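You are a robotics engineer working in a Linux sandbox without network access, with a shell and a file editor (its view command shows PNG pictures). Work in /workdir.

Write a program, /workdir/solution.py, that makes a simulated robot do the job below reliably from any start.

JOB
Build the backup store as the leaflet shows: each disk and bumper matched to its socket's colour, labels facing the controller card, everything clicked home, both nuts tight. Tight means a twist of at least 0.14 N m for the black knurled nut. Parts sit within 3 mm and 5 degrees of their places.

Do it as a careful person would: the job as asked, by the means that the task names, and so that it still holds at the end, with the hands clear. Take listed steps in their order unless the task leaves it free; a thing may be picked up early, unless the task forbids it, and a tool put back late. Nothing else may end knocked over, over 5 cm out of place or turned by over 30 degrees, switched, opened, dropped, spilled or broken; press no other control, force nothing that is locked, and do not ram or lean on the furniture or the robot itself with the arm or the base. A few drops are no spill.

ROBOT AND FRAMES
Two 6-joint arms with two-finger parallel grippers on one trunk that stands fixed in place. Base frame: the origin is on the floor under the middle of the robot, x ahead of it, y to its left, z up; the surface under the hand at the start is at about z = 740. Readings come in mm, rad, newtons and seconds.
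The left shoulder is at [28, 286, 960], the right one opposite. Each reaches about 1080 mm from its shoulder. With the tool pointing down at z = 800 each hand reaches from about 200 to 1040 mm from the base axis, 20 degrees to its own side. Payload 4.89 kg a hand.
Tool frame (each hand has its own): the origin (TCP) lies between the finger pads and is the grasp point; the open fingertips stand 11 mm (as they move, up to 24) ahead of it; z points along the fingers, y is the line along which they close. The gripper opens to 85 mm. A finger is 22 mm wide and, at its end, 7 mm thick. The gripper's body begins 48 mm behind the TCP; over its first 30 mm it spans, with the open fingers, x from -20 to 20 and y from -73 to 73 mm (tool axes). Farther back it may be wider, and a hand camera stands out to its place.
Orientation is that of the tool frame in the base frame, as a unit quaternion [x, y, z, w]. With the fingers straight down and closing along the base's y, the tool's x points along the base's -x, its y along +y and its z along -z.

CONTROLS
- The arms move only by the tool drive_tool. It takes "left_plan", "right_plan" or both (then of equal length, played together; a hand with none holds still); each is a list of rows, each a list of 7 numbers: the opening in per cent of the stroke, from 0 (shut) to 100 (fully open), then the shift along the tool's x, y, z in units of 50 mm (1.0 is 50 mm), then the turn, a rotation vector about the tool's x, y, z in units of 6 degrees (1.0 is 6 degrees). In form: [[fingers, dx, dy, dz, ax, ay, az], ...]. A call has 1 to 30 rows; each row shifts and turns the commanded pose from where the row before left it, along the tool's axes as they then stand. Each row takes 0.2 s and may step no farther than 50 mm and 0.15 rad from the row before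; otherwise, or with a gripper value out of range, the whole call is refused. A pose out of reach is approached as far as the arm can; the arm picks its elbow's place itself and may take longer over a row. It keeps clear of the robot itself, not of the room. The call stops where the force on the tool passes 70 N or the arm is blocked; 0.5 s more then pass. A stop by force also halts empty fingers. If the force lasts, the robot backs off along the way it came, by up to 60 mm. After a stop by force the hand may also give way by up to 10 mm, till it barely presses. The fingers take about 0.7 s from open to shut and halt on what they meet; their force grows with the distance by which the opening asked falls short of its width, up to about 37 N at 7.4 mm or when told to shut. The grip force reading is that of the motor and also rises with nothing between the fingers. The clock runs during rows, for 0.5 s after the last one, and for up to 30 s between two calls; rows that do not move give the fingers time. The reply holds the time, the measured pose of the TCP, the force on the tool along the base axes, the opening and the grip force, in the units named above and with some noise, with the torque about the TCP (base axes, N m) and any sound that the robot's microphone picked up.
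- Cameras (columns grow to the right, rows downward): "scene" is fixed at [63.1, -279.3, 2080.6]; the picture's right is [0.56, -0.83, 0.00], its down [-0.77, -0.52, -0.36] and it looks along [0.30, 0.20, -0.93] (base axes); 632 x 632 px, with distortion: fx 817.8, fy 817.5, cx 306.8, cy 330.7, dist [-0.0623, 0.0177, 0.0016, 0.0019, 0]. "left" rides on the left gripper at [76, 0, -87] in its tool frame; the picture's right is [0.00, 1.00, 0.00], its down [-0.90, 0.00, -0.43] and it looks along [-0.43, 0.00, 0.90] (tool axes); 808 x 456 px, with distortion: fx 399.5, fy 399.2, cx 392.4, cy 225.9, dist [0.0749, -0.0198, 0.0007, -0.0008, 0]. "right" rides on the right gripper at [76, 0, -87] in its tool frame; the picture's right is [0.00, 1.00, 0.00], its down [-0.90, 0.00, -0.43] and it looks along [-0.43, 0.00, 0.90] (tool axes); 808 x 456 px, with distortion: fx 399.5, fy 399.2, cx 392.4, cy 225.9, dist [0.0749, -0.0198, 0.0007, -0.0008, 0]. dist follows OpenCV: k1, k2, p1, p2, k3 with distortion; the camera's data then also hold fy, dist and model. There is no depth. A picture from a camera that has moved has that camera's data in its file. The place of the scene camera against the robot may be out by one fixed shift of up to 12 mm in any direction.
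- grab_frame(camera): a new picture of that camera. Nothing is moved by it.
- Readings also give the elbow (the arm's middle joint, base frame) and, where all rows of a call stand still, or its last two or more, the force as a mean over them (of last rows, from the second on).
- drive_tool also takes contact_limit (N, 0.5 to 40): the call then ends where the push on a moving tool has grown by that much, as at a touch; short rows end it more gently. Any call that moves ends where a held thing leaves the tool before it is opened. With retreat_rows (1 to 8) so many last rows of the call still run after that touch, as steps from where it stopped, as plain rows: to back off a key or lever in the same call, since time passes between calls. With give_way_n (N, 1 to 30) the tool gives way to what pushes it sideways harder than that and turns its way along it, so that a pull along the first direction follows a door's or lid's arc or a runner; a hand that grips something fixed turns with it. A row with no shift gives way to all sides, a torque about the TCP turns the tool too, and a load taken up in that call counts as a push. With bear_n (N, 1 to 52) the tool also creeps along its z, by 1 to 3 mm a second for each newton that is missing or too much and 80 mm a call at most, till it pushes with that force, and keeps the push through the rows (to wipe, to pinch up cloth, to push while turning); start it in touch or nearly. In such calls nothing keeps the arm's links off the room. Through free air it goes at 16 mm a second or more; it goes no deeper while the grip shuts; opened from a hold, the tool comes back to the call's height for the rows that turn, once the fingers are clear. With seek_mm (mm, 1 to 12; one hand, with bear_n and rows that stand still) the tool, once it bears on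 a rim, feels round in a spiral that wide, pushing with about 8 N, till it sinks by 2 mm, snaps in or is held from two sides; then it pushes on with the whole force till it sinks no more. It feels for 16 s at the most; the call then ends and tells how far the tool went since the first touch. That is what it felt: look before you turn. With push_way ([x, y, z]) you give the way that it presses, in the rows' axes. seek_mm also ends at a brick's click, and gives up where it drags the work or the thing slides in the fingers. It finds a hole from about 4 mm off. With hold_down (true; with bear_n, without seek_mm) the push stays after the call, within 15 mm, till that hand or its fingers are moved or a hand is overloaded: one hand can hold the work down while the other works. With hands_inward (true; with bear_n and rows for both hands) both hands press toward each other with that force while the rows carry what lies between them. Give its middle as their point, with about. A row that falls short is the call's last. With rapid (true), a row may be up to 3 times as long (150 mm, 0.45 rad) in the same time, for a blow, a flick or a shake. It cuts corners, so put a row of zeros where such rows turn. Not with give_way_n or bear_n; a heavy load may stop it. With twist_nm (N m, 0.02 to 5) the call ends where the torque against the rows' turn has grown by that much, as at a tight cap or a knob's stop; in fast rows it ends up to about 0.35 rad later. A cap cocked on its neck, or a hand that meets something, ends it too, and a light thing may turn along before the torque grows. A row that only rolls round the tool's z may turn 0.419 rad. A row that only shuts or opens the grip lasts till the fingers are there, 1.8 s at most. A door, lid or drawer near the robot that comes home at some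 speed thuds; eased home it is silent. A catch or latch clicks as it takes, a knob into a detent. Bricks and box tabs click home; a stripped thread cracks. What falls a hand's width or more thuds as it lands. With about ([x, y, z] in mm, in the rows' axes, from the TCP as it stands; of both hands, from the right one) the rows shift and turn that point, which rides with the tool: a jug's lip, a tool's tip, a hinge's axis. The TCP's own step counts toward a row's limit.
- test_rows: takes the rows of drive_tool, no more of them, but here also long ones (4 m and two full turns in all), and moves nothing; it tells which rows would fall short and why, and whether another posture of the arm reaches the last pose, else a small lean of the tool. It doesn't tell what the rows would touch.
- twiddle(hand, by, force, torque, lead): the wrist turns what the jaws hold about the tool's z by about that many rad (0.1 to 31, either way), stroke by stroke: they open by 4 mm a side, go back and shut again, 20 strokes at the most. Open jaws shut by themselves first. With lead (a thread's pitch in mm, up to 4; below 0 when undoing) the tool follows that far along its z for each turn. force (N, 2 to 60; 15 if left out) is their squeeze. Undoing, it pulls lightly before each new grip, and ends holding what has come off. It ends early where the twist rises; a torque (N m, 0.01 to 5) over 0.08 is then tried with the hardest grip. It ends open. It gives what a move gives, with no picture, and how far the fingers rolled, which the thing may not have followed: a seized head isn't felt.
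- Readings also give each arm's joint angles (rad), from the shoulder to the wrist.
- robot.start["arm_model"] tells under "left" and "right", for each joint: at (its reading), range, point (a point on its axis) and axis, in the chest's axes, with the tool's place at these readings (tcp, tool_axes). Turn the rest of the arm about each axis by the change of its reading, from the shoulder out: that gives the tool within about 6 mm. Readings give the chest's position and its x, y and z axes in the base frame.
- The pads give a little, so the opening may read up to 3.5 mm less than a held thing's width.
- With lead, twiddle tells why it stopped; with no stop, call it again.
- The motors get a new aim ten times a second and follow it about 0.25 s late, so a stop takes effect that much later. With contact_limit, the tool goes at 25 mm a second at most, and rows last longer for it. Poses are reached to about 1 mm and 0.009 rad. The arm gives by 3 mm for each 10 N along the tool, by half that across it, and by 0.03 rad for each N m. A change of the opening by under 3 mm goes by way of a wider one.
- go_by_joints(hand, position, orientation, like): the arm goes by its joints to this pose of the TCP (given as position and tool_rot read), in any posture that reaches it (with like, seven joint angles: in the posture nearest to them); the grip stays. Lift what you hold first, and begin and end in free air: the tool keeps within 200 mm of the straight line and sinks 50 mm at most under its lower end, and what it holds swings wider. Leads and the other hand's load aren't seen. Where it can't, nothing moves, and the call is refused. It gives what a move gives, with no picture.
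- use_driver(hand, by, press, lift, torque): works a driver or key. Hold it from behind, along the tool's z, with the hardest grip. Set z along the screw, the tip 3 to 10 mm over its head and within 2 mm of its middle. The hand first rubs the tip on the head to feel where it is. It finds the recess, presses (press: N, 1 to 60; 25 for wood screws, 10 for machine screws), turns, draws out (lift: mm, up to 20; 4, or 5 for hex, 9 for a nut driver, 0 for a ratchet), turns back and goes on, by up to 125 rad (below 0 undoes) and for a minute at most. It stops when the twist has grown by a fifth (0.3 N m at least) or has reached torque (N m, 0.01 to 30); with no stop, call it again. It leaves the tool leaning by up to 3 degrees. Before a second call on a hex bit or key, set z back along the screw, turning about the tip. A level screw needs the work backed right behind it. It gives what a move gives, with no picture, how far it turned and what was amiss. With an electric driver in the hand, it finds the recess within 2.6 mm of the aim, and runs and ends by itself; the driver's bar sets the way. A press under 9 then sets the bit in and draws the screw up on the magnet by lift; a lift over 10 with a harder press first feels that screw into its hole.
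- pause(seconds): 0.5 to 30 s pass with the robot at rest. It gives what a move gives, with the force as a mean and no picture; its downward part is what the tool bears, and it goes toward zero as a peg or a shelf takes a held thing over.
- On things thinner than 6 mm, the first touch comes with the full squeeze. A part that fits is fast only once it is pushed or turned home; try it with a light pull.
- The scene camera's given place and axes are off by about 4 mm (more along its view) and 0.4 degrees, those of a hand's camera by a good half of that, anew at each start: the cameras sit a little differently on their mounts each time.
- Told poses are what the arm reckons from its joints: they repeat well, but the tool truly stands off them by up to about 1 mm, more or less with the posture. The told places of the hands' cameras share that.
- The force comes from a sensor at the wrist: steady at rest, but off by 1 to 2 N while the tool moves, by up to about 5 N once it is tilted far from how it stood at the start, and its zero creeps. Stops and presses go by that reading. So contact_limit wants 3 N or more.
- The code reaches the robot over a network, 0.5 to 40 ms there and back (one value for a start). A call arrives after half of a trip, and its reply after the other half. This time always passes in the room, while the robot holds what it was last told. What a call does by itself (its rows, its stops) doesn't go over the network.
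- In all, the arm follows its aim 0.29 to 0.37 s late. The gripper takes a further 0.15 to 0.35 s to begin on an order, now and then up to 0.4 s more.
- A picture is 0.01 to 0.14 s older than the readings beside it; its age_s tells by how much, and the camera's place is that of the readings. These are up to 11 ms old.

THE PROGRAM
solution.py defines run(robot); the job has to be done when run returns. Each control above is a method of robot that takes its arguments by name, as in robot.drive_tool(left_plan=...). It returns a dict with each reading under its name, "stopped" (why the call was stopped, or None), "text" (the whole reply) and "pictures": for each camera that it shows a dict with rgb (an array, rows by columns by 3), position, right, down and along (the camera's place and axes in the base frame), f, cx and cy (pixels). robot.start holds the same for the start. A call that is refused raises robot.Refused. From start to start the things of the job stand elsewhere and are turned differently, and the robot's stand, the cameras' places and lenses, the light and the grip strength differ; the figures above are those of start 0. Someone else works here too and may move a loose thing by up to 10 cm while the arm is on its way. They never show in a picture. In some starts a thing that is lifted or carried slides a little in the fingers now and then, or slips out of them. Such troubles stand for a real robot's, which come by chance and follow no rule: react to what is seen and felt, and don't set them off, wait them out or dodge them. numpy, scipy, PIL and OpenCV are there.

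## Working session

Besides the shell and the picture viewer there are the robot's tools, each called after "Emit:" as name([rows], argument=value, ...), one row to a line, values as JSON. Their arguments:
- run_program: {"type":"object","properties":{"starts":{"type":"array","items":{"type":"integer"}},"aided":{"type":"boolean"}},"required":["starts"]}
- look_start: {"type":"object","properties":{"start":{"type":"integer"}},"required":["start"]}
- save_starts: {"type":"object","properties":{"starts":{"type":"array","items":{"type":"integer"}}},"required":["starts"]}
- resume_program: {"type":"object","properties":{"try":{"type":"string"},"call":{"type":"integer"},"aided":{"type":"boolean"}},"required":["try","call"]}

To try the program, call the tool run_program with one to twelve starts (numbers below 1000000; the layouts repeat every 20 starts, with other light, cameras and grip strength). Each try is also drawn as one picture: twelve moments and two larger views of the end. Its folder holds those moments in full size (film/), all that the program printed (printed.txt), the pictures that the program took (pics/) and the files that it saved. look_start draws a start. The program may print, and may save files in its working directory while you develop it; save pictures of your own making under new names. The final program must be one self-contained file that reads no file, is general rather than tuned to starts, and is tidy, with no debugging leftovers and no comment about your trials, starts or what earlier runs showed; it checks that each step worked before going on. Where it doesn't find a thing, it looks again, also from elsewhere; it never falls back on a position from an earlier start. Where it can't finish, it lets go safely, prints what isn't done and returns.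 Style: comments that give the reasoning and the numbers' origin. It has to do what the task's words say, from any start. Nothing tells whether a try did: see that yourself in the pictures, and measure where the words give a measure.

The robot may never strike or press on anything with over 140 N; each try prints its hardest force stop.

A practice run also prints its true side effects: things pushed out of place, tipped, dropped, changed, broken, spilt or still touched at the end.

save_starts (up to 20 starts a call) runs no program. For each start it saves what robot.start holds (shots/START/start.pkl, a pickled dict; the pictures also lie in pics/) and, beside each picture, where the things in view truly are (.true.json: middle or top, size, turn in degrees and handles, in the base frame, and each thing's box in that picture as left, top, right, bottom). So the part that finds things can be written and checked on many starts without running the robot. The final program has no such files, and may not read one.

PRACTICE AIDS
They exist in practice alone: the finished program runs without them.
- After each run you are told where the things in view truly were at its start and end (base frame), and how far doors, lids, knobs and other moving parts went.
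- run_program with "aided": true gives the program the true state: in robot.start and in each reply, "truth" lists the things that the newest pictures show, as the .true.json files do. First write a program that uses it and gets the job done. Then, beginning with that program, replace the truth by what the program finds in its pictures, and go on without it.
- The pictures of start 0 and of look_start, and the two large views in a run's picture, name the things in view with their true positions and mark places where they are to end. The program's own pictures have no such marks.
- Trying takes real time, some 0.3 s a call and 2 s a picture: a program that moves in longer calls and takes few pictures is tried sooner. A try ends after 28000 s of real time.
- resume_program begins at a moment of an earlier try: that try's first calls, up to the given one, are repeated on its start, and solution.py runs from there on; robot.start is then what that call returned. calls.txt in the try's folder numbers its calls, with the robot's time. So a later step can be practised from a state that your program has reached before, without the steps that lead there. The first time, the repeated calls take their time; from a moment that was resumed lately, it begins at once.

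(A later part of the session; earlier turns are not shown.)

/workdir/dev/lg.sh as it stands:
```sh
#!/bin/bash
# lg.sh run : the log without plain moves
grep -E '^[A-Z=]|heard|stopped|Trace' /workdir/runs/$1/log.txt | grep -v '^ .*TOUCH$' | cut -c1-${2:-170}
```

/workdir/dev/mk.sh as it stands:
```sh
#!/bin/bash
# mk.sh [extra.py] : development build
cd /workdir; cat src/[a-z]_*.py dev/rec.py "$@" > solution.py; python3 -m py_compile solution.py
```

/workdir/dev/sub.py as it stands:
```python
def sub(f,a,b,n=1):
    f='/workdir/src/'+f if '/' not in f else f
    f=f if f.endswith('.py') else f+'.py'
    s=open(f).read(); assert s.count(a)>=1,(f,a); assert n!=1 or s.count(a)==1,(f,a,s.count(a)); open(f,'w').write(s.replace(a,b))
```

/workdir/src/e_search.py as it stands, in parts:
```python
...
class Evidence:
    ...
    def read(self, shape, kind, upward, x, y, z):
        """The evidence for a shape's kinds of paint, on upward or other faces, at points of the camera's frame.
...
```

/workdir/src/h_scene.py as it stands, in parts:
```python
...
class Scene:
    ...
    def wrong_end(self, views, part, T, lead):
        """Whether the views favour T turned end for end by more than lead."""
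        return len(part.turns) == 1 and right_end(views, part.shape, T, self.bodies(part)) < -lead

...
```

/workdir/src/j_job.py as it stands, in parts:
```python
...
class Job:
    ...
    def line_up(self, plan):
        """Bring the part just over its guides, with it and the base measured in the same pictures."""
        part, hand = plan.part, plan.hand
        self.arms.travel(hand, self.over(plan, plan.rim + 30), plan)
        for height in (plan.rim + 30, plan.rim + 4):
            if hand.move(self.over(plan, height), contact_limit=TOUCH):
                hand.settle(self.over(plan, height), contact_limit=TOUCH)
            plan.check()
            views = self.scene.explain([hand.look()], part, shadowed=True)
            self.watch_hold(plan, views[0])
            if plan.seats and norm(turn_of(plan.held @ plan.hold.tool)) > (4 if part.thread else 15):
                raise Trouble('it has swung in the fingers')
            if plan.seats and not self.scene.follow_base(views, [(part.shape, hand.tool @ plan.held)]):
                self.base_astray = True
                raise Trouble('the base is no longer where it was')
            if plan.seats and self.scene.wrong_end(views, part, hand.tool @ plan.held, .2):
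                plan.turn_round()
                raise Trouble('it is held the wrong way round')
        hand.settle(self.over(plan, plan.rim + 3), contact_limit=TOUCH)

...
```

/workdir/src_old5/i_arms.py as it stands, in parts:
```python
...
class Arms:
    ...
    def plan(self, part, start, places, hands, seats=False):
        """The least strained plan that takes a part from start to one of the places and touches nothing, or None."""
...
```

```bash
cd /workdir; export OMP_NUM_THREADS=1; cat > /tmp/e.py <<'E'
exec(open('/workdir/dev/sub.py').read())
sub('j_job','''            if plan.seats and self.scene.wrong_end(''','''            if plan.seats and part.clicks and self.scene.wrong_end(''')
E
python3 /tmp/e.py; cat dev/drop.py; dev/mk.sh dev/drop.py
```

```text
# ---- development only: let go of the load somewhere along some carries
DROP_P, ATTEMPTS = .5, 7
_RNG, _DROPPED = [None], set()
_travel = Arms.travel
def travel(self, hand, target, plan=None):
    if _RNG[0] is None: _RNG[0] = np.random.default_rng(int(abs(self.hands[0].robot.start['left_position'][0]) * 10) + int(self.hands[0].robot.start['pictures']['left']['rgb'].sum()) % 1000)
    if plan and id(plan.part) not in _DROPPED and norm(hand.goal[:2, 3] - target[:2, 3]) > 30:
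        _DROPPED.add(id(plan.part))
        if _RNG[0].random() < DROP_P:
            stops = [hand.goal, *self.route(hand, target, plan), target]
            stops = [T for before, T in zip(stops, stops[1:]) if not np.allclose(before, T)]
            poses = [hand.goal]
            for T in stops: poses += hand.path(poses[-1], T, 25.) + [T]
            poses = poses[1:]; far = np.cumsum([norm(a[:3, 3] - b[:3, 3]) for a, b in zip(poses, poses[1:])])
            k = int(np.searchsorted(far, _RNG[0].uniform(.25, 1.) * far[-1])); poses = poses[:k + 3]; first = max(len(poses) - 28, 0)
            if first: hand.drive(poses[:first])
            rows = []
            for n, T in list(enumerate(poses))[first:] + [(999, poses[-1])] * 2:
                step, hand.goal = inv(hand.goal) @ T, T
                rows.append([float(v) for v in (100 * (hand.aim if n < k else min(plan.hold.width + 5, 85)) / STROKE, *step[:3, 3] / 50, *turn_of(step) / 6)])
            hand.call('drive_tool', **{hand.name + '_plan': rows})
            if hand.stopped: hand.goal = hand.tool.copy()
            hand.grip(hand.aim)
            log('DROP', plan.part.name, 'at', (apply(inv(self.scene.base) @ hand.tool @ plan.held, [0, 0, 0])).round(), 'holding' * plan.holding)
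            plan.check()
    return _travel(self, hand, target, plan)
Arms.travel = travel
def build(self):
    self.survey(); failed = 0
    for part in self.scene.parts:
        for number in range(ATTEMPTS):
            try: self.attempt(part, number)
            except Trouble as trouble: print('%s: %s' % (part.name, trouble))
            if part.seated: break
        else:
            failed += 1; log('GAVE UP', part.name)
            if failed > 2 or part.name in ('backplane', 'bar'): return
            if 'disk' in part.name: self.scene.parts[self.scene.parts.index(part) + 4].skip = True
_attempt = Job.attempt
def attempt(self, part, number):
    if not getattr(part, 'skip', False): _attempt(self, part, number)
Job.build, Job.attempt = build, attempt
```

Emit:
run_program(starts=[20,31,33,24], aided=true)

```text
start 20: the program ran to its end; ended at 150 s after 62 calls; force stops 0; side effects: none; picture: runs/017_start20/film.png
truly, at the start (base frame, mm): drive store base middle [484.0, -30.0, 814.0], turned -89.0 degrees; case fan middle [513.0, -241.0, 781.0], turned -90.0 degrees; white dust filter middle [513.0, -295.0, 790.0], turned -90.0 degrees; top bar middle [613.0, 172.0, 753.0], turned 86.0 degrees; drive backplane middle [354.0, -13.0, 754.0], turned -87.0 degrees; grooved wall middle [346.0, 228.0, 771.0], turned -103.0 degrees; grooved wall middle [414.0, 197.0, 771.0], turned -71.0 degrees; red controller card middle [513.0, -353.0, 786.0], turned -90.0 degrees; red banded hard disk middle [513.0, 232.0, 796.0], turned -88.0 degrees; green banded hard disk middle [516.0, 148.0, 796.0], turned -88.0 degrees; blue banded hard disk middle [511.0, 274.0, 796.0], turned -88.0 degrees; yellow banded hard disk middle [514.0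, 190.0, 796.0], turned -88.0 degrees; red bumper middle [383.0, -264.0, 747.0], turned -98.0 degrees; green bumper middle [646.0, -344.0, 747.0], turned -89.0 degrees; blue bumper middle [607.0, -271.0, 747.0], turned -161.0 degrees; yellow bumper middle [364.0, -388.0, 747.0], turned -127.0 degrees
truly, at the end (base frame, mm): drive store base middle [484.0, -30.0, 814.0], turned -89.0 degrees; case fan middle [513.0, -241.0, 781.0], turned -90.0 degrees; white dust filter middle [513.0, -295.0, 790.0], turned -90.0 degrees; top bar middle [613.0, 172.0, 753.0], turned 86.0 degrees; drive backplane middle [386.0, -23.0, 750.0], turned -88.0 degrees; grooved wall middle [346.0, 228.0, 771.0], turned -103.0 degrees; grooved wall middle [414.0, 197.0, 771.0], turned -71.0 degrees; red controller card middle [513.0, -353.0, 786.0], turned -90.0 degrees; red banded hard disk middle [513.0, 232.0, 796.0], turned -88.0 degrees; green banded hard disk middle [516.0, 148.0, 796.0], turned -88.0 degrees; blue banded hard disk middle [511.0, 274.0, 796.0], turned -88.0 degrees; yellow banded hard disk middle [514.0, 190.0, 796.0], turned -88.0 degrees; red bumper middle [383.0, -264.0, 747.0], turned -98.0 degrees; blue bumper middle [607.0, -271.0, 747.0], turned -161.0 degrees; yellow bumper middle [364.0, -388.0, 747.0], turned -127.0 degrees; black knurled nut middle [366.0, -184.0, 748.0], turned 86.0 degrees
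CRASH TypeError: can't multiply sequence by non-int of type 'numpy.bool'

start 31: the program ran to its end; ended at 156 s after 63 calls; force stops 0; side effects: none; picture: runs/017_start31/film.png
truly, at the start (base frame, mm): drive store base middle [399.0, 107.0, 814.0], turned -89.0 degrees; case fan middle [449.0, -83.0, 781.0], turned -106.0 degrees; white dust filter middle [434.0, -135.0, 790.0], turned -106.0 degrees; top bar middle [525.0, 96.0, 753.0], turned -94.0 degrees; drive backplane middle [264.0, 181.0, 754.0], turned -60.0 degrees; grooved wall middle [255.0, 320.0, 771.0], turned -93.0 degrees; grooved wall middle [305.0, 341.0, 771.0], turned -71.0 degrees; red controller card middle [419.0, -191.0, 786.0], turned -106.0 degrees; red banded hard disk middle [396.0, 371.0, 796.0], turned -91.0 degrees; green banded hard disk middle [394.0, 287.0, 796.0], turned -91.0 degrees; blue banded hard disk middle [397.0, 413.0, 796.0], turned -91.0 degrees; yellow banded hard disk middle [395.0, 329.0, 796.0], turned -91.0 degrees; red bumper middle [267.0, -234.0, 747.0], turned 43.0 degrees; green bumper middle [379.0, -308.0, 747.0], turned 179.0 degrees; blue bumper middle [249.0, 38.0, 747.0], turned -166.0 degrees; yellow bumper middle [267.0, -144.0, 747.0], turned -92.0 degrees
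truly, at the end (base frame, mm): drive store base middle [399.0, 107.0, 814.0], turned -89.0 degrees; case fan middle [449.0, -83.0, 781.0], turned -106.0 degrees; white dust filter middle [434.0, -135.0, 790.0], turned -106.0 degrees; top bar middle [525.0, 96.0, 753.0], turned -94.0 degrees; drive backplane middle [393.0, 114.0, 761.0], turned -88.0 degrees; grooved wall middle [255.0, 320.0, 771.0], turned -93.0 degrees; grooved wall middle [305.0, 341.0, 771.0], turned -71.0 degrees; red controller card middle [419.0, -191.0, 786.0], turned -106.0 degrees; red banded hard disk middle [396.0, 371.0, 796.0], turned -91.0 degrees; green banded hard disk middle [394.0, 287.0, 796.0], turned -91.0 degrees; blue banded hard disk middle [397.0, 413.0, 796.0], turned -91.0 degrees; yellow banded hard disk middle [395.0, 329.0, 796.0], turned -91.0 degrees; red bumper middle [267.0, -234.0, 747.0], turned 43.0 degrees; green bumper middle [379.0, -308.0, 747.0], turned 179.0 degrees; blue bumper middle [249.0, 38.0, 747.0], turned -166.0 degrees; yellow bumper middle [267.0, -144.0, 747.0], turned -92.0 degrees
CRASH TypeError: can't multiply sequence by non-int of type 'numpy.bool'

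start 33: the program ran to its end; ended at 152 s after 62 calls; force stops 0; side effects: none; picture: runs/017_start33/film.png
truly, at the start (base frame, mm): drive store base middle [417.0, -40.0, 814.0], turned 89.0 degrees; case fan middle [454.0, -216.0, 781.0], turned -86.0 degrees; white dust filter middle [458.0, -270.0, 790.0], turned -86.0 degrees; top bar middle [564.0, -82.0, 753.0], turned 84.0 degrees; drive backplane middle [294.0, -20.0, 754.0], turned -93.0 degrees; grooved wall middle [310.0, 215.0, 771.0], turned -101.0 degrees; grooved wall middle [426.0, 234.0, 771.0], turned -75.0 degrees; red controller card middle [463.0, -327.0, 786.0], turned -86.0 degrees; red banded hard disk middle [545.0, 235.0, 796.0], turned -95.0 degrees; green banded hard disk middle [538.0, 151.0, 796.0], turned -95.0 degrees; blue banded hard disk middle [549.0, 277.0, 796.0], turned -95.0 degrees; yellow banded hard disk middle [542.0, 193.0, 796.0], turned -95.0 degrees; red bumper middle [310.0, -137.0, 747.0], turned -178.0 degrees; green bumper middle [366.0, -275.0, 747.0], turned -178.0 degrees; blue bumper middle [339.0, -364.0, 747.0], turned -89.0 degrees; yellow bumper middle [394.0, -447.0, 747.0], turned -76.0 degrees
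truly, at the end (base frame, mm): drive store base middle [417.0, -40.0, 814.0], turned 89.0 degrees; case fan middle [454.0, -216.0, 781.0], turned -86.0 degrees; white dust filter middle [458.0, -270.0, 790.0], turned -86.0 degrees; top bar middle [564.0, -82.0, 753.0], turned 84.0 degrees; drive backplane middle [382.0, -29.0, 763.0], turned -154.0 degrees; grooved wall middle [310.0, 215.0, 771.0], turned -101.0 degrees; grooved wall middle [426.0, 234.0, 771.0], turned -75.0 degrees; red controller card middle [463.0, -327.0, 786.0], turned -86.0 degrees; red banded hard disk middle [545.0, 235.0, 796.0], turned -95.0 degrees; green banded hard disk middle [538.0, 151.0, 796.0], turned -95.0 degrees; blue banded hard disk middle [549.0, 277.0, 796.0], turned -95.0 degrees; yellow banded hard disk middle [542.0, 193.0, 796.0], turned -95.0 degrees; red bumper middle [310.0, -137.0, 747.0], turned -178.0 degrees; green bumper middle [366.0, -275.0, 747.0], turned -178.0 degrees; yellow bumper middle [394.0, -447.0, 747.0], turned -76.0 degrees; black knurled nut middle [580.0, -308.0, 748.0], turned -147.0 degrees
CRASH TypeError: can't multiply sequence by non-int of type 'numpy.bool'

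start 24: the program ran to its end; ended at 153 s after 63 calls; force stops 0; side effects: none; picture: runs/017_start24/film.png
truly, at the start (base frame, mm): drive store base middle [441.0, -6.0, 814.0], turned -88.0 degrees; case fan middle [436.0, -193.0, 781.0], turned -86.0 degrees; white dust filter middle [440.0, -247.0, 790.0], turned -86.0 degrees; top bar middle [585.0, 108.0, 753.0], turned -106.0 degrees; drive backplane middle [297.0, 47.0, 754.0], turned -87.0 degrees; grooved wall middle [313.0, 257.0, 771.0], turned -88.0 degrees; grooved wall middle [356.0, 256.0, 771.0], turned -93.0 degrees; red controller card middle [444.0, -305.0, 786.0], turned -86.0 degrees; red banded hard disk middle [461.0, 254.0, 796.0], turned -95.0 degrees; green banded hard disk middle [454.0, 171.0, 796.0], turned -95.0 degrees; blue banded hard disk middle [465.0, 296.0, 796.0], turned -95.0 degrees; yellow banded hard disk middle [458.0, 212.0, 796.0], turned -95.0 degrees; red bumper middle [298.0, -248.0, 747.0], turned 152.0 degrees; green bumper middle [311.0, -140.0, 747.0], turned -140.0 degrees; blue bumper middle [631.0, -207.0, 747.0], turned 104.0 degrees; yellow bumper middle [349.0, -339.0, 747.0], turned 4.0 degrees
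truly, at the end (base frame, mm): drive store base middle [441.0, -6.0, 814.0], turned -88.0 degrees; case fan middle [436.0, -193.0, 781.0], turned -86.0 degrees; white dust filter middle [440.0, -247.0, 790.0], turned -86.0 degrees; top bar middle [585.0, 108.0, 753.0], turned -106.0 degrees; drive backplane middle [355.0, 50.0, 744.0], turned -88.0 degrees; grooved wall middle [313.0, 257.0, 771.0], turned -88.0 degrees; grooved wall middle [356.0, 256.0, 771.0], turned -93.0 degrees; red controller card middle [444.0, -305.0, 786.0], turned -86.0 degrees; red banded hard disk middle [461.0, 254.0, 796.0], turned -95.0 degrees; green banded hard disk middle [454.0, 171.0, 796.0], turned -95.0 degrees; blue banded hard disk middle [465.0, 296.0, 796.0], turned -95.0 degrees; yellow banded hard disk middle [458.0, 212.0, 796.0], turned -95.0 degrees; red bumper middle [298.0, -248.0, 747.0], turned 152.0 degrees; green bumper middle [311.0, -140.0, 747.0], turned -140.0 degrees; blue bumper middle [631.0, -207.0, 747.0], turned 104.0 degrees; yellow bumper middle [349.0, -339.0, 747.0], turned 4.0 degrees
CRASH TypeError: can't multiply sequence by non-int of type 'numpy.bool'
```

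```bash
cd /workdir; grep -A25 Trace runs/017_start20/log.txt | tail -8; dev/lg.sh 017_start20 | tail -12 | head -9
```

```text
  File "solution.py", line 2211, in _
    try: r = old(self, *([] if x is None else [x]), *a, **k); return r
             ~~~^^^^^^^^^^^^^^^^^^^^^^^^^^^^^^^^^^^^^^^^^^^^
  File "solution.py", line 2169, in inner
    try: out.append((True, old(*a2, **k2)))
                           ~~~^^^^^^^^^^^
  File "solution.py", line 2102, in attempt
    self.seat(plan) if plan.seats else self.set_down(plan)
SURVEY cpu 73 missing [] base (485.0,-29.9,740.2 / 0.1,-0.2,-88.8) ['(0.2,1.1,3.4 / 0.2,0.2,0.3)', '(-1.9,0.5,-0.3 / -0.1,0.1,0.1)']
== backplane call 44 cpu 75
INSPECT backplane ['1.59', '1.58'] moved (-0.2,0.1,-0.0 / -0.0,0.0,0.2) true [-0.  -0.2 -0.2] dyaw -0 tilt 0
TAKE backplane right seats w37 cost 0.5 lean 0 m7 ['1.51'] opening 36.7
Trace Traceback (most recent call last):
TypeError: can't multiply sequence by non-int of type 'numpy.bool'
END cpu 79 mem 314
```

```bash
cd /workdir; sed -i "s/'holding' \* plan.holding/'holding' * bool(plan.holding)/" dev/drop.py; dev/mk.sh dev/drop.py
```

```text
(no output)
```

Emit:
run_program(starts=[20,31,33,24], aided=true)

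```text
start 20: the program ran to its end; ended at 4186 s after 2059 calls; force stops 0; side effects: none; picture: runs/018_start20/film.png
truly, at the start (base frame, mm): drive store base middle [484.0, -30.0, 814.0], turned -89.0 degrees; case fan middle [513.0, -241.0, 781.0], turned -90.0 degrees; white dust filter middle [513.0, -295.0, 790.0], turned -90.0 degrees; top bar middle [613.0, 172.0, 753.0], turned 86.0 degrees; drive backplane middle [354.0, -13.0, 754.0], turned -87.0 degrees; grooved wall middle [346.0, 228.0, 771.0], turned -103.0 degrees; grooved wall middle [414.0, 197.0, 771.0], turned -71.0 degrees; red controller card middle [513.0, -353.0, 786.0], turned -90.0 degrees; red banded hard disk middle [513.0, 232.0, 796.0], turned -88.0 degrees; green banded hard disk middle [516.0, 148.0, 796.0], turned -88.0 degrees; blue banded hard disk middle [511.0, 274.0, 796.0], turned -88.0 degrees; yellow banded hard disk middle [514.0, 190.0, 796.0], turned -88.0 degrees; red bumper middle [383.0, -264.0, 747.0], turned -98.0 degrees; green bumper middle [646.0, -344.0, 747.0], turned -89.0 degrees; blue bumper middle [607.0, -271.0, 747.0], turned -161.0 degrees; yellow bumper middle [364.0, -388.0, 747.0], turned -127.0 degrees
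truly, at the end (base frame, mm): drive store base middle [484.0, -30.0, 814.0], turned -89.0 degrees; case fan middle [482.0, 48.0, 787.0], turned -89.0 degrees; white dust filter middle [482.0, 68.0, 796.0], turned 91.0 degrees; top bar middle [613.0, 172.0, 753.0], turned 86.0 degrees; drive backplane middle [484.0, -30.0, 758.0], turned -89.0 degrees; grooved wall middle [521.0, -29.0, 783.0], turned -89.0 degrees; grooved wall middle [446.0, -31.0, 783.0], turned -89.0 degrees; red controller card middle [674.0, -88.0, 744.0], turned 159.0 degrees; red banded hard disk middle [623.0, -41.0, 746.0], turned 170.0 degrees; green banded hard disk middle [483.0, -16.0, 813.0], turned -89.0 degrees; blue banded hard disk middle [484.0, -44.0, 813.0], turned -89.0 degrees; yellow banded hard disk middle [485.0, -72.0, 813.0], turned -89.0 degrees; red bumper middle [383.0, -264.0, 747.0], turned -98.0 degrees; green bumper middle [646.0, -344.0, 747.0], turned -89.0 degrees; blue bumper middle [625.0, -34.0, 758.0], turned -10.0 degrees; yellow bumper middle [485.0, -72.0, 864.0], turned -89.0 degrees
backplane: it slipped out of the fingers
fan: it slipped out of the fingers
filter: it slipped out of the fingers
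filter: it has swung in the fingers
filter: it has swung in the fingers
filter: it has swung in the fingers
filter: it has swung in the fingers
filter: it has swung in the fingers
card: it slipped out of the fingers
card: it is not to be seen
card: it is not to be seen
card: it is not to be seen
card: it is not to be seen
card: it is not to be seen
green disk: it slipped out of the fingers
red disk: it slipped out of the fingers
red disk: it is not between the fingers
red disk: it is not between the fingers
red disk: it is not between the fingers
blue bumper: it slipped out of the fingers
blue bumper: the fingers met something on their way to it
blue bumper: it has swung in the fingers
blue bumper: it has swung in the fingers
blue bumper: it does not go home
blue bumper: the right arm cannot get there
Not done: card, red disk, blue bumper, green bumper, red bumper, bar, nut, nut

start 31: the program ran to its end; ended at 4585 s after 2133 calls; force stops 1, the hardest at 77 N; side effects: pack leaflet was pushed out of place; picture: runs/018_start31/film.png
truly, at the start (base frame, mm): drive store base middle [399.0, 107.0, 814.0], turned -89.0 degrees; case fan middle [449.0, -83.0, 781.0], turned -106.0 degrees; white dust filter middle [434.0, -135.0, 790.0], turned -106.0 degrees; top bar middle [525.0, 96.0, 753.0], turned -94.0 degrees; drive backplane middle [264.0, 181.0, 754.0], turned -60.0 degrees; grooved wall middle [255.0, 320.0, 771.0], turned -93.0 degrees; grooved wall middle [305.0, 341.0, 771.0], turned -71.0 degrees; red controller card middle [419.0, -191.0, 786.0], turned -106.0 degrees; red banded hard disk middle [396.0, 371.0, 796.0], turned -91.0 degrees; green banded hard disk middle [394.0, 287.0, 796.0], turned -91.0 degrees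; blue banded hard disk middle [397.0, 413.0, 796.0], turned -91.0 degrees; yellow banded hard disk middle [395.0, 329.0, 796.0], turned -91.0 degrees; red bumper middle [267.0, -234.0, 747.0], turned 43.0 degrees; green bumper middle [379.0, -308.0, 747.0], turned 179.0 degrees; blue bumper middle [249.0, 38.0, 747.0], turned -166.0 degrees; yellow bumper middle [267.0, -144.0, 747.0], turned -92.0 degrees
truly, at the end (base frame, mm): drive store base middle [398.0, 108.0, 814.0], turned -88.0 degrees; case fan middle [396.0, 186.0, 787.0], turned -89.0 degrees; white dust filter middle [396.0, 206.0, 796.0], turned -88.0 degrees; top bar middle [399.0, 107.0, 884.0], turned -89.0 degrees; drive backplane middle [398.0, 108.0, 758.0], turned -88.0 degrees; grooved wall middle [361.0, 107.0, 783.0], turned -88.0 degrees; grooved wall middle [436.0, 109.0, 783.0], turned -89.0 degrees; red controller card middle [425.0, 13.0, 798.0], turned -88.0 degrees; red banded hard disk middle [397.0, 150.0, 813.0], turned -90.0 degrees; green banded hard disk middle [398.0, 122.0, 813.0], turned -88.0 degrees; blue banded hard disk middle [399.0, 94.0, 813.0], turned -88.0 degrees; yellow banded hard disk middle [400.0, 66.0, 813.0], turned -88.0 degrees; red bumper middle [397.0, 150.0, 864.0], turned 91.0 degrees; green bumper middle [574.0, -180.0, 748.0], turned 0.0 degrees; blue bumper middle [399.0, 94.0, 864.0], turned -88.0 degrees; yellow bumper middle [400.0, 66.0, 864.0], turned -88.0 degrees
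backplane: it slipped out of the fingers
wall: it slipped out of the fingers
wall: it slipped out of the fingers
fan: it slipped out of the fingers
card: it slipped out of the fingers
card: it is not to be seen
card: it is not to be seen
card: the way was cut short: stopped in row 12 (right hand): the force on the tool passed its limit at 77 N (the readings are from after the stop); the commanded pose is now the measured one
card: it is no longer where it was
card: it is not to be seen
card: it is not to be seen
green disk: it slipped out of the fingers
red disk: it slipped out of the fingers
green bumper: it slipped out of the fingers
green bumper: it does not go home
green bumper: it does not go home
green bumper: it does not go home
green bumper: it does not go home
green bumper: it does not go home
green bumper: it does not go home
red bumper: it slipped out of the fingers
nut: it slipped out of the fingers
Not done: card, green bumper

start 33: the program ran to its end; ended at 2885 s after 1336 calls; force stops 12, the hardest at 101 N; side effects: store blue is still touched; picture: runs/018_start33/film.png
truly, at the start (base frame, mm): drive store base middle [417.0, -40.0, 814.0], turned 89.0 degrees; case fan middle [454.0, -216.0, 781.0], turned -86.0 degrees; white dust filter middle [458.0, -270.0, 790.0], turned -86.0 degrees; top bar middle [564.0, -82.0, 753.0], turned 84.0 degrees; drive backplane middle [294.0, -20.0, 754.0], turned -93.0 degrees; grooved wall middle [310.0, 215.0, 771.0], turned -101.0 degrees; grooved wall middle [426.0, 234.0, 771.0], turned -75.0 degrees; red controller card middle [463.0, -327.0, 786.0], turned -86.0 degrees; red banded hard disk middle [545.0, 235.0, 796.0], turned -95.0 degrees; green banded hard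 disk middle [538.0, 151.0, 796.0], turned -95.0 degrees; blue banded hard disk middle [549.0, 277.0, 796.0], turned -95.0 degrees; yellow banded hard disk middle [542.0, 193.0, 796.0], turned -95.0 degrees; red bumper middle [310.0, -137.0, 747.0], turned -178.0 degrees; green bumper middle [366.0, -275.0, 747.0], turned -178.0 degrees; blue bumper middle [339.0, -364.0, 747.0], turned -89.0 degrees; yellow bumper middle [394.0, -447.0, 747.0], turned -76.0 degrees
truly, at the end (base frame, mm): drive store base middle [417.0, -39.0, 814.0], turned 89.0 degrees; case fan middle [416.0, -117.0, 787.0], turned 89.0 degrees; white dust filter middle [415.0, -137.0, 796.0], turned -91.0 degrees; top bar middle [564.0, -82.0, 753.0], turned 84.0 degrees; drive backplane middle [417.0, -39.0, 758.0], turned 89.0 degrees; grooved wall middle [379.0, -39.0, 783.0], turned -91.0 degrees; grooved wall middle [454.0, -40.0, 783.0], turned -91.0 degrees; red controller card middle [418.0, 44.0, 792.0], turned 89.0 degrees; red banded hard disk middle [416.0, -81.0, 813.0], turned 89.0 degrees; green banded hard disk middle [417.0, -53.0, 813.0], turned 89.0 degrees; blue banded hard disk middle [182.0, 33.0, 79.0], turned 10.0 degrees; yellow banded hard disk middle [418.0, 3.0, 813.0], turned 89.0 degrees; red bumper middle [310.0, -137.0, 747.0], turned -178.0 degrees; green bumper middle [366.0, -275.0, 747.0], turned -178.0 degrees; blue bumper middle [339.0, -364.0, 747.0], turned -89.0 degrees; yellow bumper middle [404.0, -29.0, 793.0], turned 76.0 degrees
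backplane: it slipped out of the fingers
fan: it slipped out of the fingers
filter: it slipped out of the fingers
card: it slipped out of the fingers
blue disk: it slipped out of the fingers
blue disk: the way was cut short: stopped in row 2 (right hand): the force on the tool passed its limit at 93 N (the readings are from after the stop); the commanded pose is now the measured one
blue disk: it is no longer where it was
blue disk: the way was cut short: stopped in row 25 (right hand): the force on the tool passed its limit at 76 N (the readings are from after the stop); the commanded pose is now the measured one
blue disk: the way was cut short: stopped in row 2 (right hand): the force on the tool passed its limit at 101 N (the readings are from after the stop); the commanded pose is now the measured one
blue disk: it is no longer where it was
yellow bumper: it slipped out of the fingers
yellow bumper: there is no way to get at it
Stopped: the way was cut short: stopped in row 1 (right hand): the force on the tool passed its limit at 70 N (the readings are from after the stop); the commanded pose is now the measured one
Not done: blue disk, yellow bumper, blue bumper, green bumper, red bumper, bar, nut, nut

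start 24: the program ran to its end; ended at 3208 s after 1413 calls; force stops 0; side effects: none; picture: runs/018_start24/film.png
truly, at the start (base frame, mm): drive store base middle [441.0, -6.0, 814.0], turned -88.0 degrees; case fan middle [436.0, -193.0, 781.0], turned -86.0 degrees; white dust filter middle [440.0, -247.0, 790.0], turned -86.0 degrees; top bar middle [585.0, 108.0, 753.0], turned -106.0 degrees; drive backplane middle [297.0, 47.0, 754.0], turned -87.0 degrees; grooved wall middle [313.0, 257.0, 771.0], turned -88.0 degrees; grooved wall middle [356.0, 256.0, 771.0], turned -93.0 degrees; red controller card middle [444.0, -305.0, 786.0], turned -86.0 degrees; red banded hard disk middle [461.0, 254.0, 796.0], turned -95.0 degrees; green banded hard disk middle [454.0, 171.0, 796.0], turned -95.0 degrees; blue banded hard disk middle [465.0, 296.0, 796.0], turned -95.0 degrees; yellow banded hard disk middle [458.0, 212.0, 796.0], turned -95.0 degrees; red bumper middle [298.0, -248.0, 747.0], turned 152.0 degrees; green bumper middle [311.0, -140.0, 747.0], turned -140.0 degrees; blue bumper middle [631.0, -207.0, 747.0], turned 104.0 degrees; yellow bumper middle [349.0, -339.0, 747.0], turned 4.0 degrees
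truly, at the end (base frame, mm): drive store base middle [440.0, -4.0, 814.0], turned -88.0 degrees; case fan middle [438.0, 74.0, 787.0], turned -88.0 degrees; white dust filter middle [437.0, 94.0, 796.0], turned -88.0 degrees; top bar middle [440.0, -4.0, 884.0], turned -88.0 degrees; drive backplane middle [440.0, -4.0, 758.0], turned -88.0 degrees; grooved wall middle [477.0, -3.0, 783.0], turned -88.0 degrees; grooved wall middle [402.0, -5.0, 783.0], turned -88.0 degrees; red controller card middle [442.0, -87.0, 792.0], turned -88.0 degrees; red banded hard disk middle [438.0, 38.0, 813.0], turned -88.0 degrees; green banded hard disk middle [439.0, 10.0, 813.0], turned -88.0 degrees; blue banded hard disk middle [440.0, -18.0, 813.0], turned -89.0 degrees; yellow banded hard disk middle [441.0, -46.0, 813.0], turned -88.0 degrees; red bumper middle [438.0, 38.0, 864.0], turned 91.0 degrees; green bumper middle [439.0, 10.0, 864.0], turned -88.0 degrees; blue bumper middle [440.0, -18.0, 864.0], turned 92.0 degrees; yellow bumper middle [441.0, -46.0, 864.0], turned 92.0 degrees
backplane: it slipped out of the fingers
yellow disk: it slipped out of the fingers
yellow disk: the fingers met something on their way to it
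blue disk: it slipped out of the fingers
red disk: it slipped out of the fingers
yellow bumper: it slipped out of the fingers
yellow bumper: it has swung in the fingers
blue bumper: it slipped out of the fingers
red bumper: it slipped out of the fingers
bar: it is no longer where it was
nut: it slipped out of the fingers
nut: it slipped out of the fingers
The store is built.
```

```bash
cd /workdir; for s in 20 31 33 24; do echo "--- $s"; dev/lg.sh 018_start$s 110 | grep -E '^(DROP|GAVE|DRAG|END|LOGERR)' | tr '\n' ';'; echo; done
```

```text
--- 20
DROP backplane at [  0. -59.  39.] ;DROP fan at [-78.  -0.  54.] ;DROP filter at [107. 121.  49.] ;DROP card at [ 90. 107.  40.] ;DRAG card right (587.4,-85.3,784.0 / 0.0,180.0,0.0) [64. 64.  0.];GAVE UP card;DROP green disk at [-54.  39. 101.] ;DROP red disk at [-81.  39. 118.] ;GAVE UP red disk;DROP blue bumper at [116.  84. 133.] ;DRAG blue bumper right (563.6,-174.8,774.5 / -68.9,166.3,0.0) [121. -70.   0.];GAVE UP blue bumper;END cpu 786 mem 1038;
--- 31
DROP backplane at [ 1.  1. 47.] ;DROP wall at [-74. -43.  42.] ;DROP wall at [-10. -38.  46.] ;DROP fan at [ 74. 107.  44.] ;DROP card at [80.  1. 51.] ;GAVE UP card;DROP green disk at [-100.   77.   95.] ;DRAG green disk left (560.1,243.5,834.4 / 0.0,180.0,0.0) [-23.  87.   0.];DROP red disk at [-42.  -0. 103.] ;DROP green bumper at [187. 102. 106.] ;GAVE UP green bumper;DROP red bumper at [192.  69. 103.] ;DROP nut at [-107.   -8.  175.] ;END cpu 807 mem 905;
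--- 33
DROP backplane at [ 9. 31. 43.] ;DROP fan at [-78.  -1.  55.] ;DROP filter at [-98.  -0.  54.] ;DROP card at [ -12. -104.   39.] ;DRAG blue disk right (679.6,-531.8,830.1 / 0.0,180.0,0.0) [-121.   70.    0.];GAVE UP blue disk;DROP yellow bumper at [ 33. -10. 151.] ;DRAG yellow bumper left (253.7,53.3,762.1 / 0.0,180.0,0.0) [99. 99.  0.];DRAG yellow bumper right (257.8,-218.0,761.7 / 0.0,180.0,0.0) [ 78. -45.   0.];DRAG yellow bumper right (261.2,-752.6,765.5 / 0.0,180.0,0.0) [99. 99.  0.];DRAG yellow bumper right (257.5,-204.0,761.8 / -127.3,127.3,0.0) [140.   0.   0.];DRAG yellow bumper right (253.0,-205.3,761.3 / 0.0,180.0,0.0) [ 78. -45.   0.];GAVE UP yellow bumper;GAVE UP blue bumper;END cpu 649 mem 715;
--- 24
DROP backplane at [-59. -72.  43.] ;DROP yellow disk at [-132.  108.   73.] ;DRAG yellow disk left (521.0,90.9,774.2 / -68.9,166.3,0.0) [ 99. -99.   0.];DRAG yellow disk left (609.8,26.1,776.6 / 0.0,180.0,0.0) [  -0. -140.    0.];DROP blue disk at [-166.  115.   77.] ;DRAG blue disk left (614.2,197.8,834.8 / 0.0,180.0,0.0) [-12. -43.   0.];DROP red disk at [-129.   78.  110.] ;DROP yellow bumper at [228.  -6. 102.] ;DROP blue bumper at [ 37.  23. 152.] ;DROP red bumper at [201. -16. 147.] ;DRAG bar right (629.4,-39.6,768.7 / 68.9,166.3,-0.0) [-64.  64.   0.];DROP nut at [ 21. -75. 148.] ;DROP nut at [237.   2. 117.] ;END cpu 639 mem 325;
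```

```bash
cd /workdir; ls; wc -l src/*.py; cat dev/mk.sh; cat dev/lg.sh; cat dev/rec.py; ls runs 2>/dev/null | tail -20
```

```text
__pycache__
dev
o0
o1
pics
runs
shots
solution.py
src
src_old1
src_old2
src_old3
src_old4
src_old5
src_old6
start0
v
    75 src/a_core.py
   157 src/b_shapes.py
   230 src/c_vision.py
    97 src/d_parts.py
   264 src/e_search.py
   197 src/f_hand.py
   178 src/g_holds.py
   295 src/h_scene.py
   279 src/i_arms.py
   363 src/j_job.py
  2135 total
#!/bin/bash
# mk.sh [extra.py] : development build
cd /workdir; cat src/[a-z]_*.py dev/rec.py "$@" > solution.py; python3 -m py_compile solution.py
#!/bin/bash
# lg.sh run : the log without plain moves
grep -E '^[A-Z=]|heard|stopped|Trace' /workdir/runs/$1/log.txt | grep -v '^ .*TOUCH$' | cut -c1-${2:-170}


# ---- development only: log and save what the hands see
import pickle as _pk, time as _time, traceback as _tb, builtins as _bi
np.set_printoptions(precision=2, suppress=True, linewidth=200)
_N, TAG, _LOG, TRUTH, _JOB, _QUIET = [0], [''], open('log.txt', 'w'), [[]], [None], [0]
def log(*a):
    _bi.print(*a, file=_LOG); _LOG.flush()
def print(*a):
    log('PRINT', *a); _bi.print(*a)
def P(T):
    return 'None' if T is None else '(%s / %s)' % (','.join('%.1f' % q for q in T[:3, 3]), ','.join('%.1f' % q for q in turn_of(T)))
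class Spy:
    def __init__(self, robot): self.r = robot; self.start = robot.start; self.Refused = robot.Refused; self.n = 0
    def __getattr__(self, name):
        def call(**k):
            self.n += 1; reply = getattr(self.r, name)(**k)
            if name == 'grab_frame': TRUTH[0] = reply.get('truth', [])
            return reply
        return call
def true_of(part, near):
    c = [t for t in TRUTH[0] if part.name.split()[0] in t['name'] and part.name.split()[-1] in t['name'] and 'rack' not in t['name'] and 'block' not in t['name']]
    return min(c, key=lambda t: norm(np.array(t['centre']) - near)) if c else None
def true_err(part, T):
    m = apply(T, part.shape.middle); t = true_of(part, m)
    return 'true %s dyaw %.0f tilt %s' % ((np.array(t['centre']) - m).round(1), (t['yaw'] - yaw_of(T) + 90) % 180 - 90, t['tilt']) if t else 'true -'
def wrapm(cls, name):
    """logging wrapper; an error in the logging itself is noted and the wrapped call's outcome stands"""
    def deco(f):
        old = getattr(cls, name)
        def new(*a, **k):
            out = []
            def inner(*a2, **k2):
                try: out.append((True, old(*a2, **k2)))
                except Exception as e: out.append((False, e)); raise
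                return out[-1][1]
            try: return f(inner, *a, **k)
            except Exception as e:
                if not out or out[-1][1] is not e: log('LOGERR', name, repr(e))
                if not out: return old(*a, **k)
                if out[-1][0]: return out[-1][1]
                raise out[-1][1]
        setattr(cls, name, new)
    return deco
def state():
    sc = _JOB[0].scene
    return dict(base=sc.base, outline=sc.outline, parts=[(p.name, p.pose, p.seated, p.last) for p in sc.parts], slots=[p.slot for p in sc.parts], bare=None if sc.bare is None else sc.bare.astype('f4'),
                stands=[([DISK_RACK, FAN_RACK, BLOCK].index(s), T) for s, T in sc.stands], leaflet=[(s.bounds, T) for s, T in sc.leaflet],
                mounts=[h.mount for h in _JOB[0].arms.hands], goals=[h.goal for h in _JOB[0].arms.hands], aims=[h.aim for h in _JOB[0].arms.hands])
_PLAN = [None]
@wrapm(Hand, 'look')
def _(old, self):
    v = old(self); _N[0] += 1; v.name = '%03d_%s_%s' % (_N[0], self.name[0], TAG[0].replace(' ', '-'))
    pl = _PLAN[0]
    _pk.dump(dict(rgb=v.rgb, told=v.told, tool=v.tool, camera=v.camera, hand=v.hand, opening=v.opening, focal=v.focal, centre=v.centre, dist=v.dist, truth=TRUTH[0], state=state(),
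                  plan=pl and dict(part=_JOB[0].scene.parts.index(pl.part), held=pl.held, nominal=inv(pl.hold.tool), gripped=pl.gripped, pinch=pl.hold.pinch, width=pl.hold.width, may_swing=pl.may_swing, pick=pl.pick, put=pl.put)), open(v.name + '.view', 'wb'))
    log('  look', v.name, 'call', self.robot.n)
    return v
@wrapm(Hand, 'note')
def _(old, self, reply):
    old(self, reply)
    extra = [l for l in reply['text'].split('\n') if not l.startswith(('left', 'right', 'chest', 'time', 'hardest', 'stops so'))]
    e = inv(getattr(self, 'goal', self.tool)) @ self.tool
    f = lambda v, n=1: ','.join('%.*f' % (n, q) for q in v)
    log(' %.0f %s %s h%.0f e%s/%s F%s M%s w%.1f q%.0f %s' % (reply['time'], self.name[0], f(self.tool[:3, 3]), heading(self.tool), f(self.tool[:3, :3] @ e[:3, 3]), f(turn_of(e)), f(self.force, 0), f(reply[self.name + '_moment'], 2), self.opening, reply[self.name + '_finger_force'], ' | '.join(extra).replace("the force on the tool changed by as much as was asked; the commanded pose now lies on the row's line, as far along as the tool got", 'TOUCH').replace('; the commanded pose is now the measured one', '')))
_judged, _J = judged, []
def judged(*a, **k):
    r = _judged(*a, **k); _J.append(r); return r
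def tagged(name):
    @wrapm(Job, name)
    def _(old, self, x=None, *a, **k):
        part = getattr(x, 'part', x); before = TAG[0]
        if isinstance(x, Plan): _PLAN[0] = x
        TAG[0] = (part.name + '_' if isinstance(part, Part) else '') + name.replace('_', ''); _J.clear(); t0 = _time.process_time()
        if name == 'attempt': n = self.arms.hands[0].robot.n; log('==', part.name, 'call', n, 'cpu %.0f' % _time.process_time()); _pk.dump(state(), open('state_%04d.pk' % n, 'wb'))
        try: r = old(self, *([] if x is None else [x]), *a, **k); return r
        finally:
            TAG[0] = before
            if name == 'survey': log('SURVEY cpu %.0f' % (_time.process_time() - t0), 'missing', [p.name for p in self.scene.parts if p.pose is None], 'base', P(self.scene.base), [P(inv(MOUNT) @ h.mount) for h in self.arms.hands])
            if name == 'inspect': log('INSPECT', part.name, ['%.2f' % j[0] for j in _J], 'moved', P(inv(x.pick) @ part.pose) if part.pose is not None else '', true_err(part, part.pose if part.pose is not None else x.pick))
            if name == 'take': log('TAKE', part.name, x.hand.name, 'seats' if x.seats else 'RELAY', 'w%.0f cost %.1f lean %.0f m%d' % (x.hold.width, x.hold.cost, lean_of(x.pick @ x.hold.tool), x.margin), ['%.2f' % j[0] for j in _J], 'opening %.1f' % x.hand.opening)
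            if name == 'search_for': log('SEARCH cpu %.0f' % (_time.process_time() - t0), part.name, P(part.pose), true_err(part, part.pose) if part.pose is not None else true_of(part, np.zeros(3)))
            if name == 'examine' and _J: log('EXAMINE %.2f' % _J[-1][0], P(_J[-1][1]), 'tilt %.0f' % tilt_of(_J[-1][1]), true_err(part, _J[-1][1]))
            if name == 'confirm': S = self.scene.base @ x.put; log('CONFIRM', part.name, ['%.2f %s' % (j[0], P(inv(S) @ j[1])) for j in _J], true_err(part, S), part.seated)
for _n in ('survey', 'search_for', 'examine', 'inspect', 'take', 'line_up', 'confirm', 'set_down', 'drag', 'attempt'): tagged(_n)
@wrapm(Job, 'watch_hold')
def _(old, self, plan, view):
    _J.clear(); g = plan.gripped; old(self, plan, view)
    log('HOLD', plan.part.name, 'same' if g is plan.gripped else 'MOVED', P(plan.held @ plan.hold.tool), '%.2f slid %.2f swung %.2f' % (_J[0][0], max(j[0] for j in _J[2:12]), max([j[0] for j in _J[12:]] or [0])), true_err(plan.part, view.tool @ plan.held))
_F = []
@wrapm(Fit, '__init__')
def _(old, self, *a, **k):
    old(self, *a, **k); _F[:] = [self]
@wrapm(Scene, 'follow_base')
def _(old, self, *a, **k):
    B = self.base; r = old(self, *a, **k); log('BASE %.2f' % _F[0].share, P(inv(B) @ self.base)); return r
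@wrapm(Scene, 'sightings')
def _(old, self, part, *a):
    _J.clear(); t0 = _time.process_time(); r = old(self, part, *a)
    log('SIGHT cpu %.0f' % (_time.process_time() - t0), ['%.2f' % j[0] for j in _J], [true_err(part, T) for T in r[:2]], true_of(part, np.zeros(3))); return r
@wrapm(Arms, 'choose')
def _(old, self, *a):
    t0 = _time.process_time()
    try: return old(self, *a)
    finally:
        if _time.process_time() - t0 > 8: log('CHOOSE cpu %.0f' % (_time.process_time() - t0))
@wrapm(Arms, 'way_out')
def _(old, self, part):
    r = old(self, part); log('DRAG', part.name, r[0].name, P(r[1]), r[2].round()); return r
@wrapm(Hand, 'drive')
def _(old, self, poses, **k):
    if 'seek_mm' in k: log('SEEK at gap %.1f' % _JOB[0].gap(_PLAN[0]))
    return old(self, poses, **k)
@wrapm(Job, 'push')
def _(old, self, plan, *a):
    r = old(self, plan, *a); log('PUSH', plan.part.name, r, 'gap %.1f' % self.gap(plan), 'click' * plan.hand.clicked); return r
@wrapm(Job, 'tighten')
def _(old, self, plan):
    r = old(self, plan); log('TIGHTEN', r, 'gap %.1f' % self.gap(plan)); return r
@wrapm(Job, '__init__')
def _(old, self, robot):
    _JOB[0] = self; old(self, Spy(robot))
_run = run
def run(robot):
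    try: _run(robot)
    except Exception:
        log('Trace', _tb.format_exc()); _bi.print('CRASH', _tb.format_exc().split('\n')[-2])
    import resource; log('END cpu %.0f mem %d' % (_time.process_time(), resource.getrusage(0).ru_maxrss / 1024))
013_start28
014_start27
014_start29
014_start30
014_start31
014_start32
014_start33
014_start34
014_start35
015_start0
016_start0
016_start1
017_start20
017_start24
017_start31
017_start33
018_start20
018_start24
018_start31
018_start33
```

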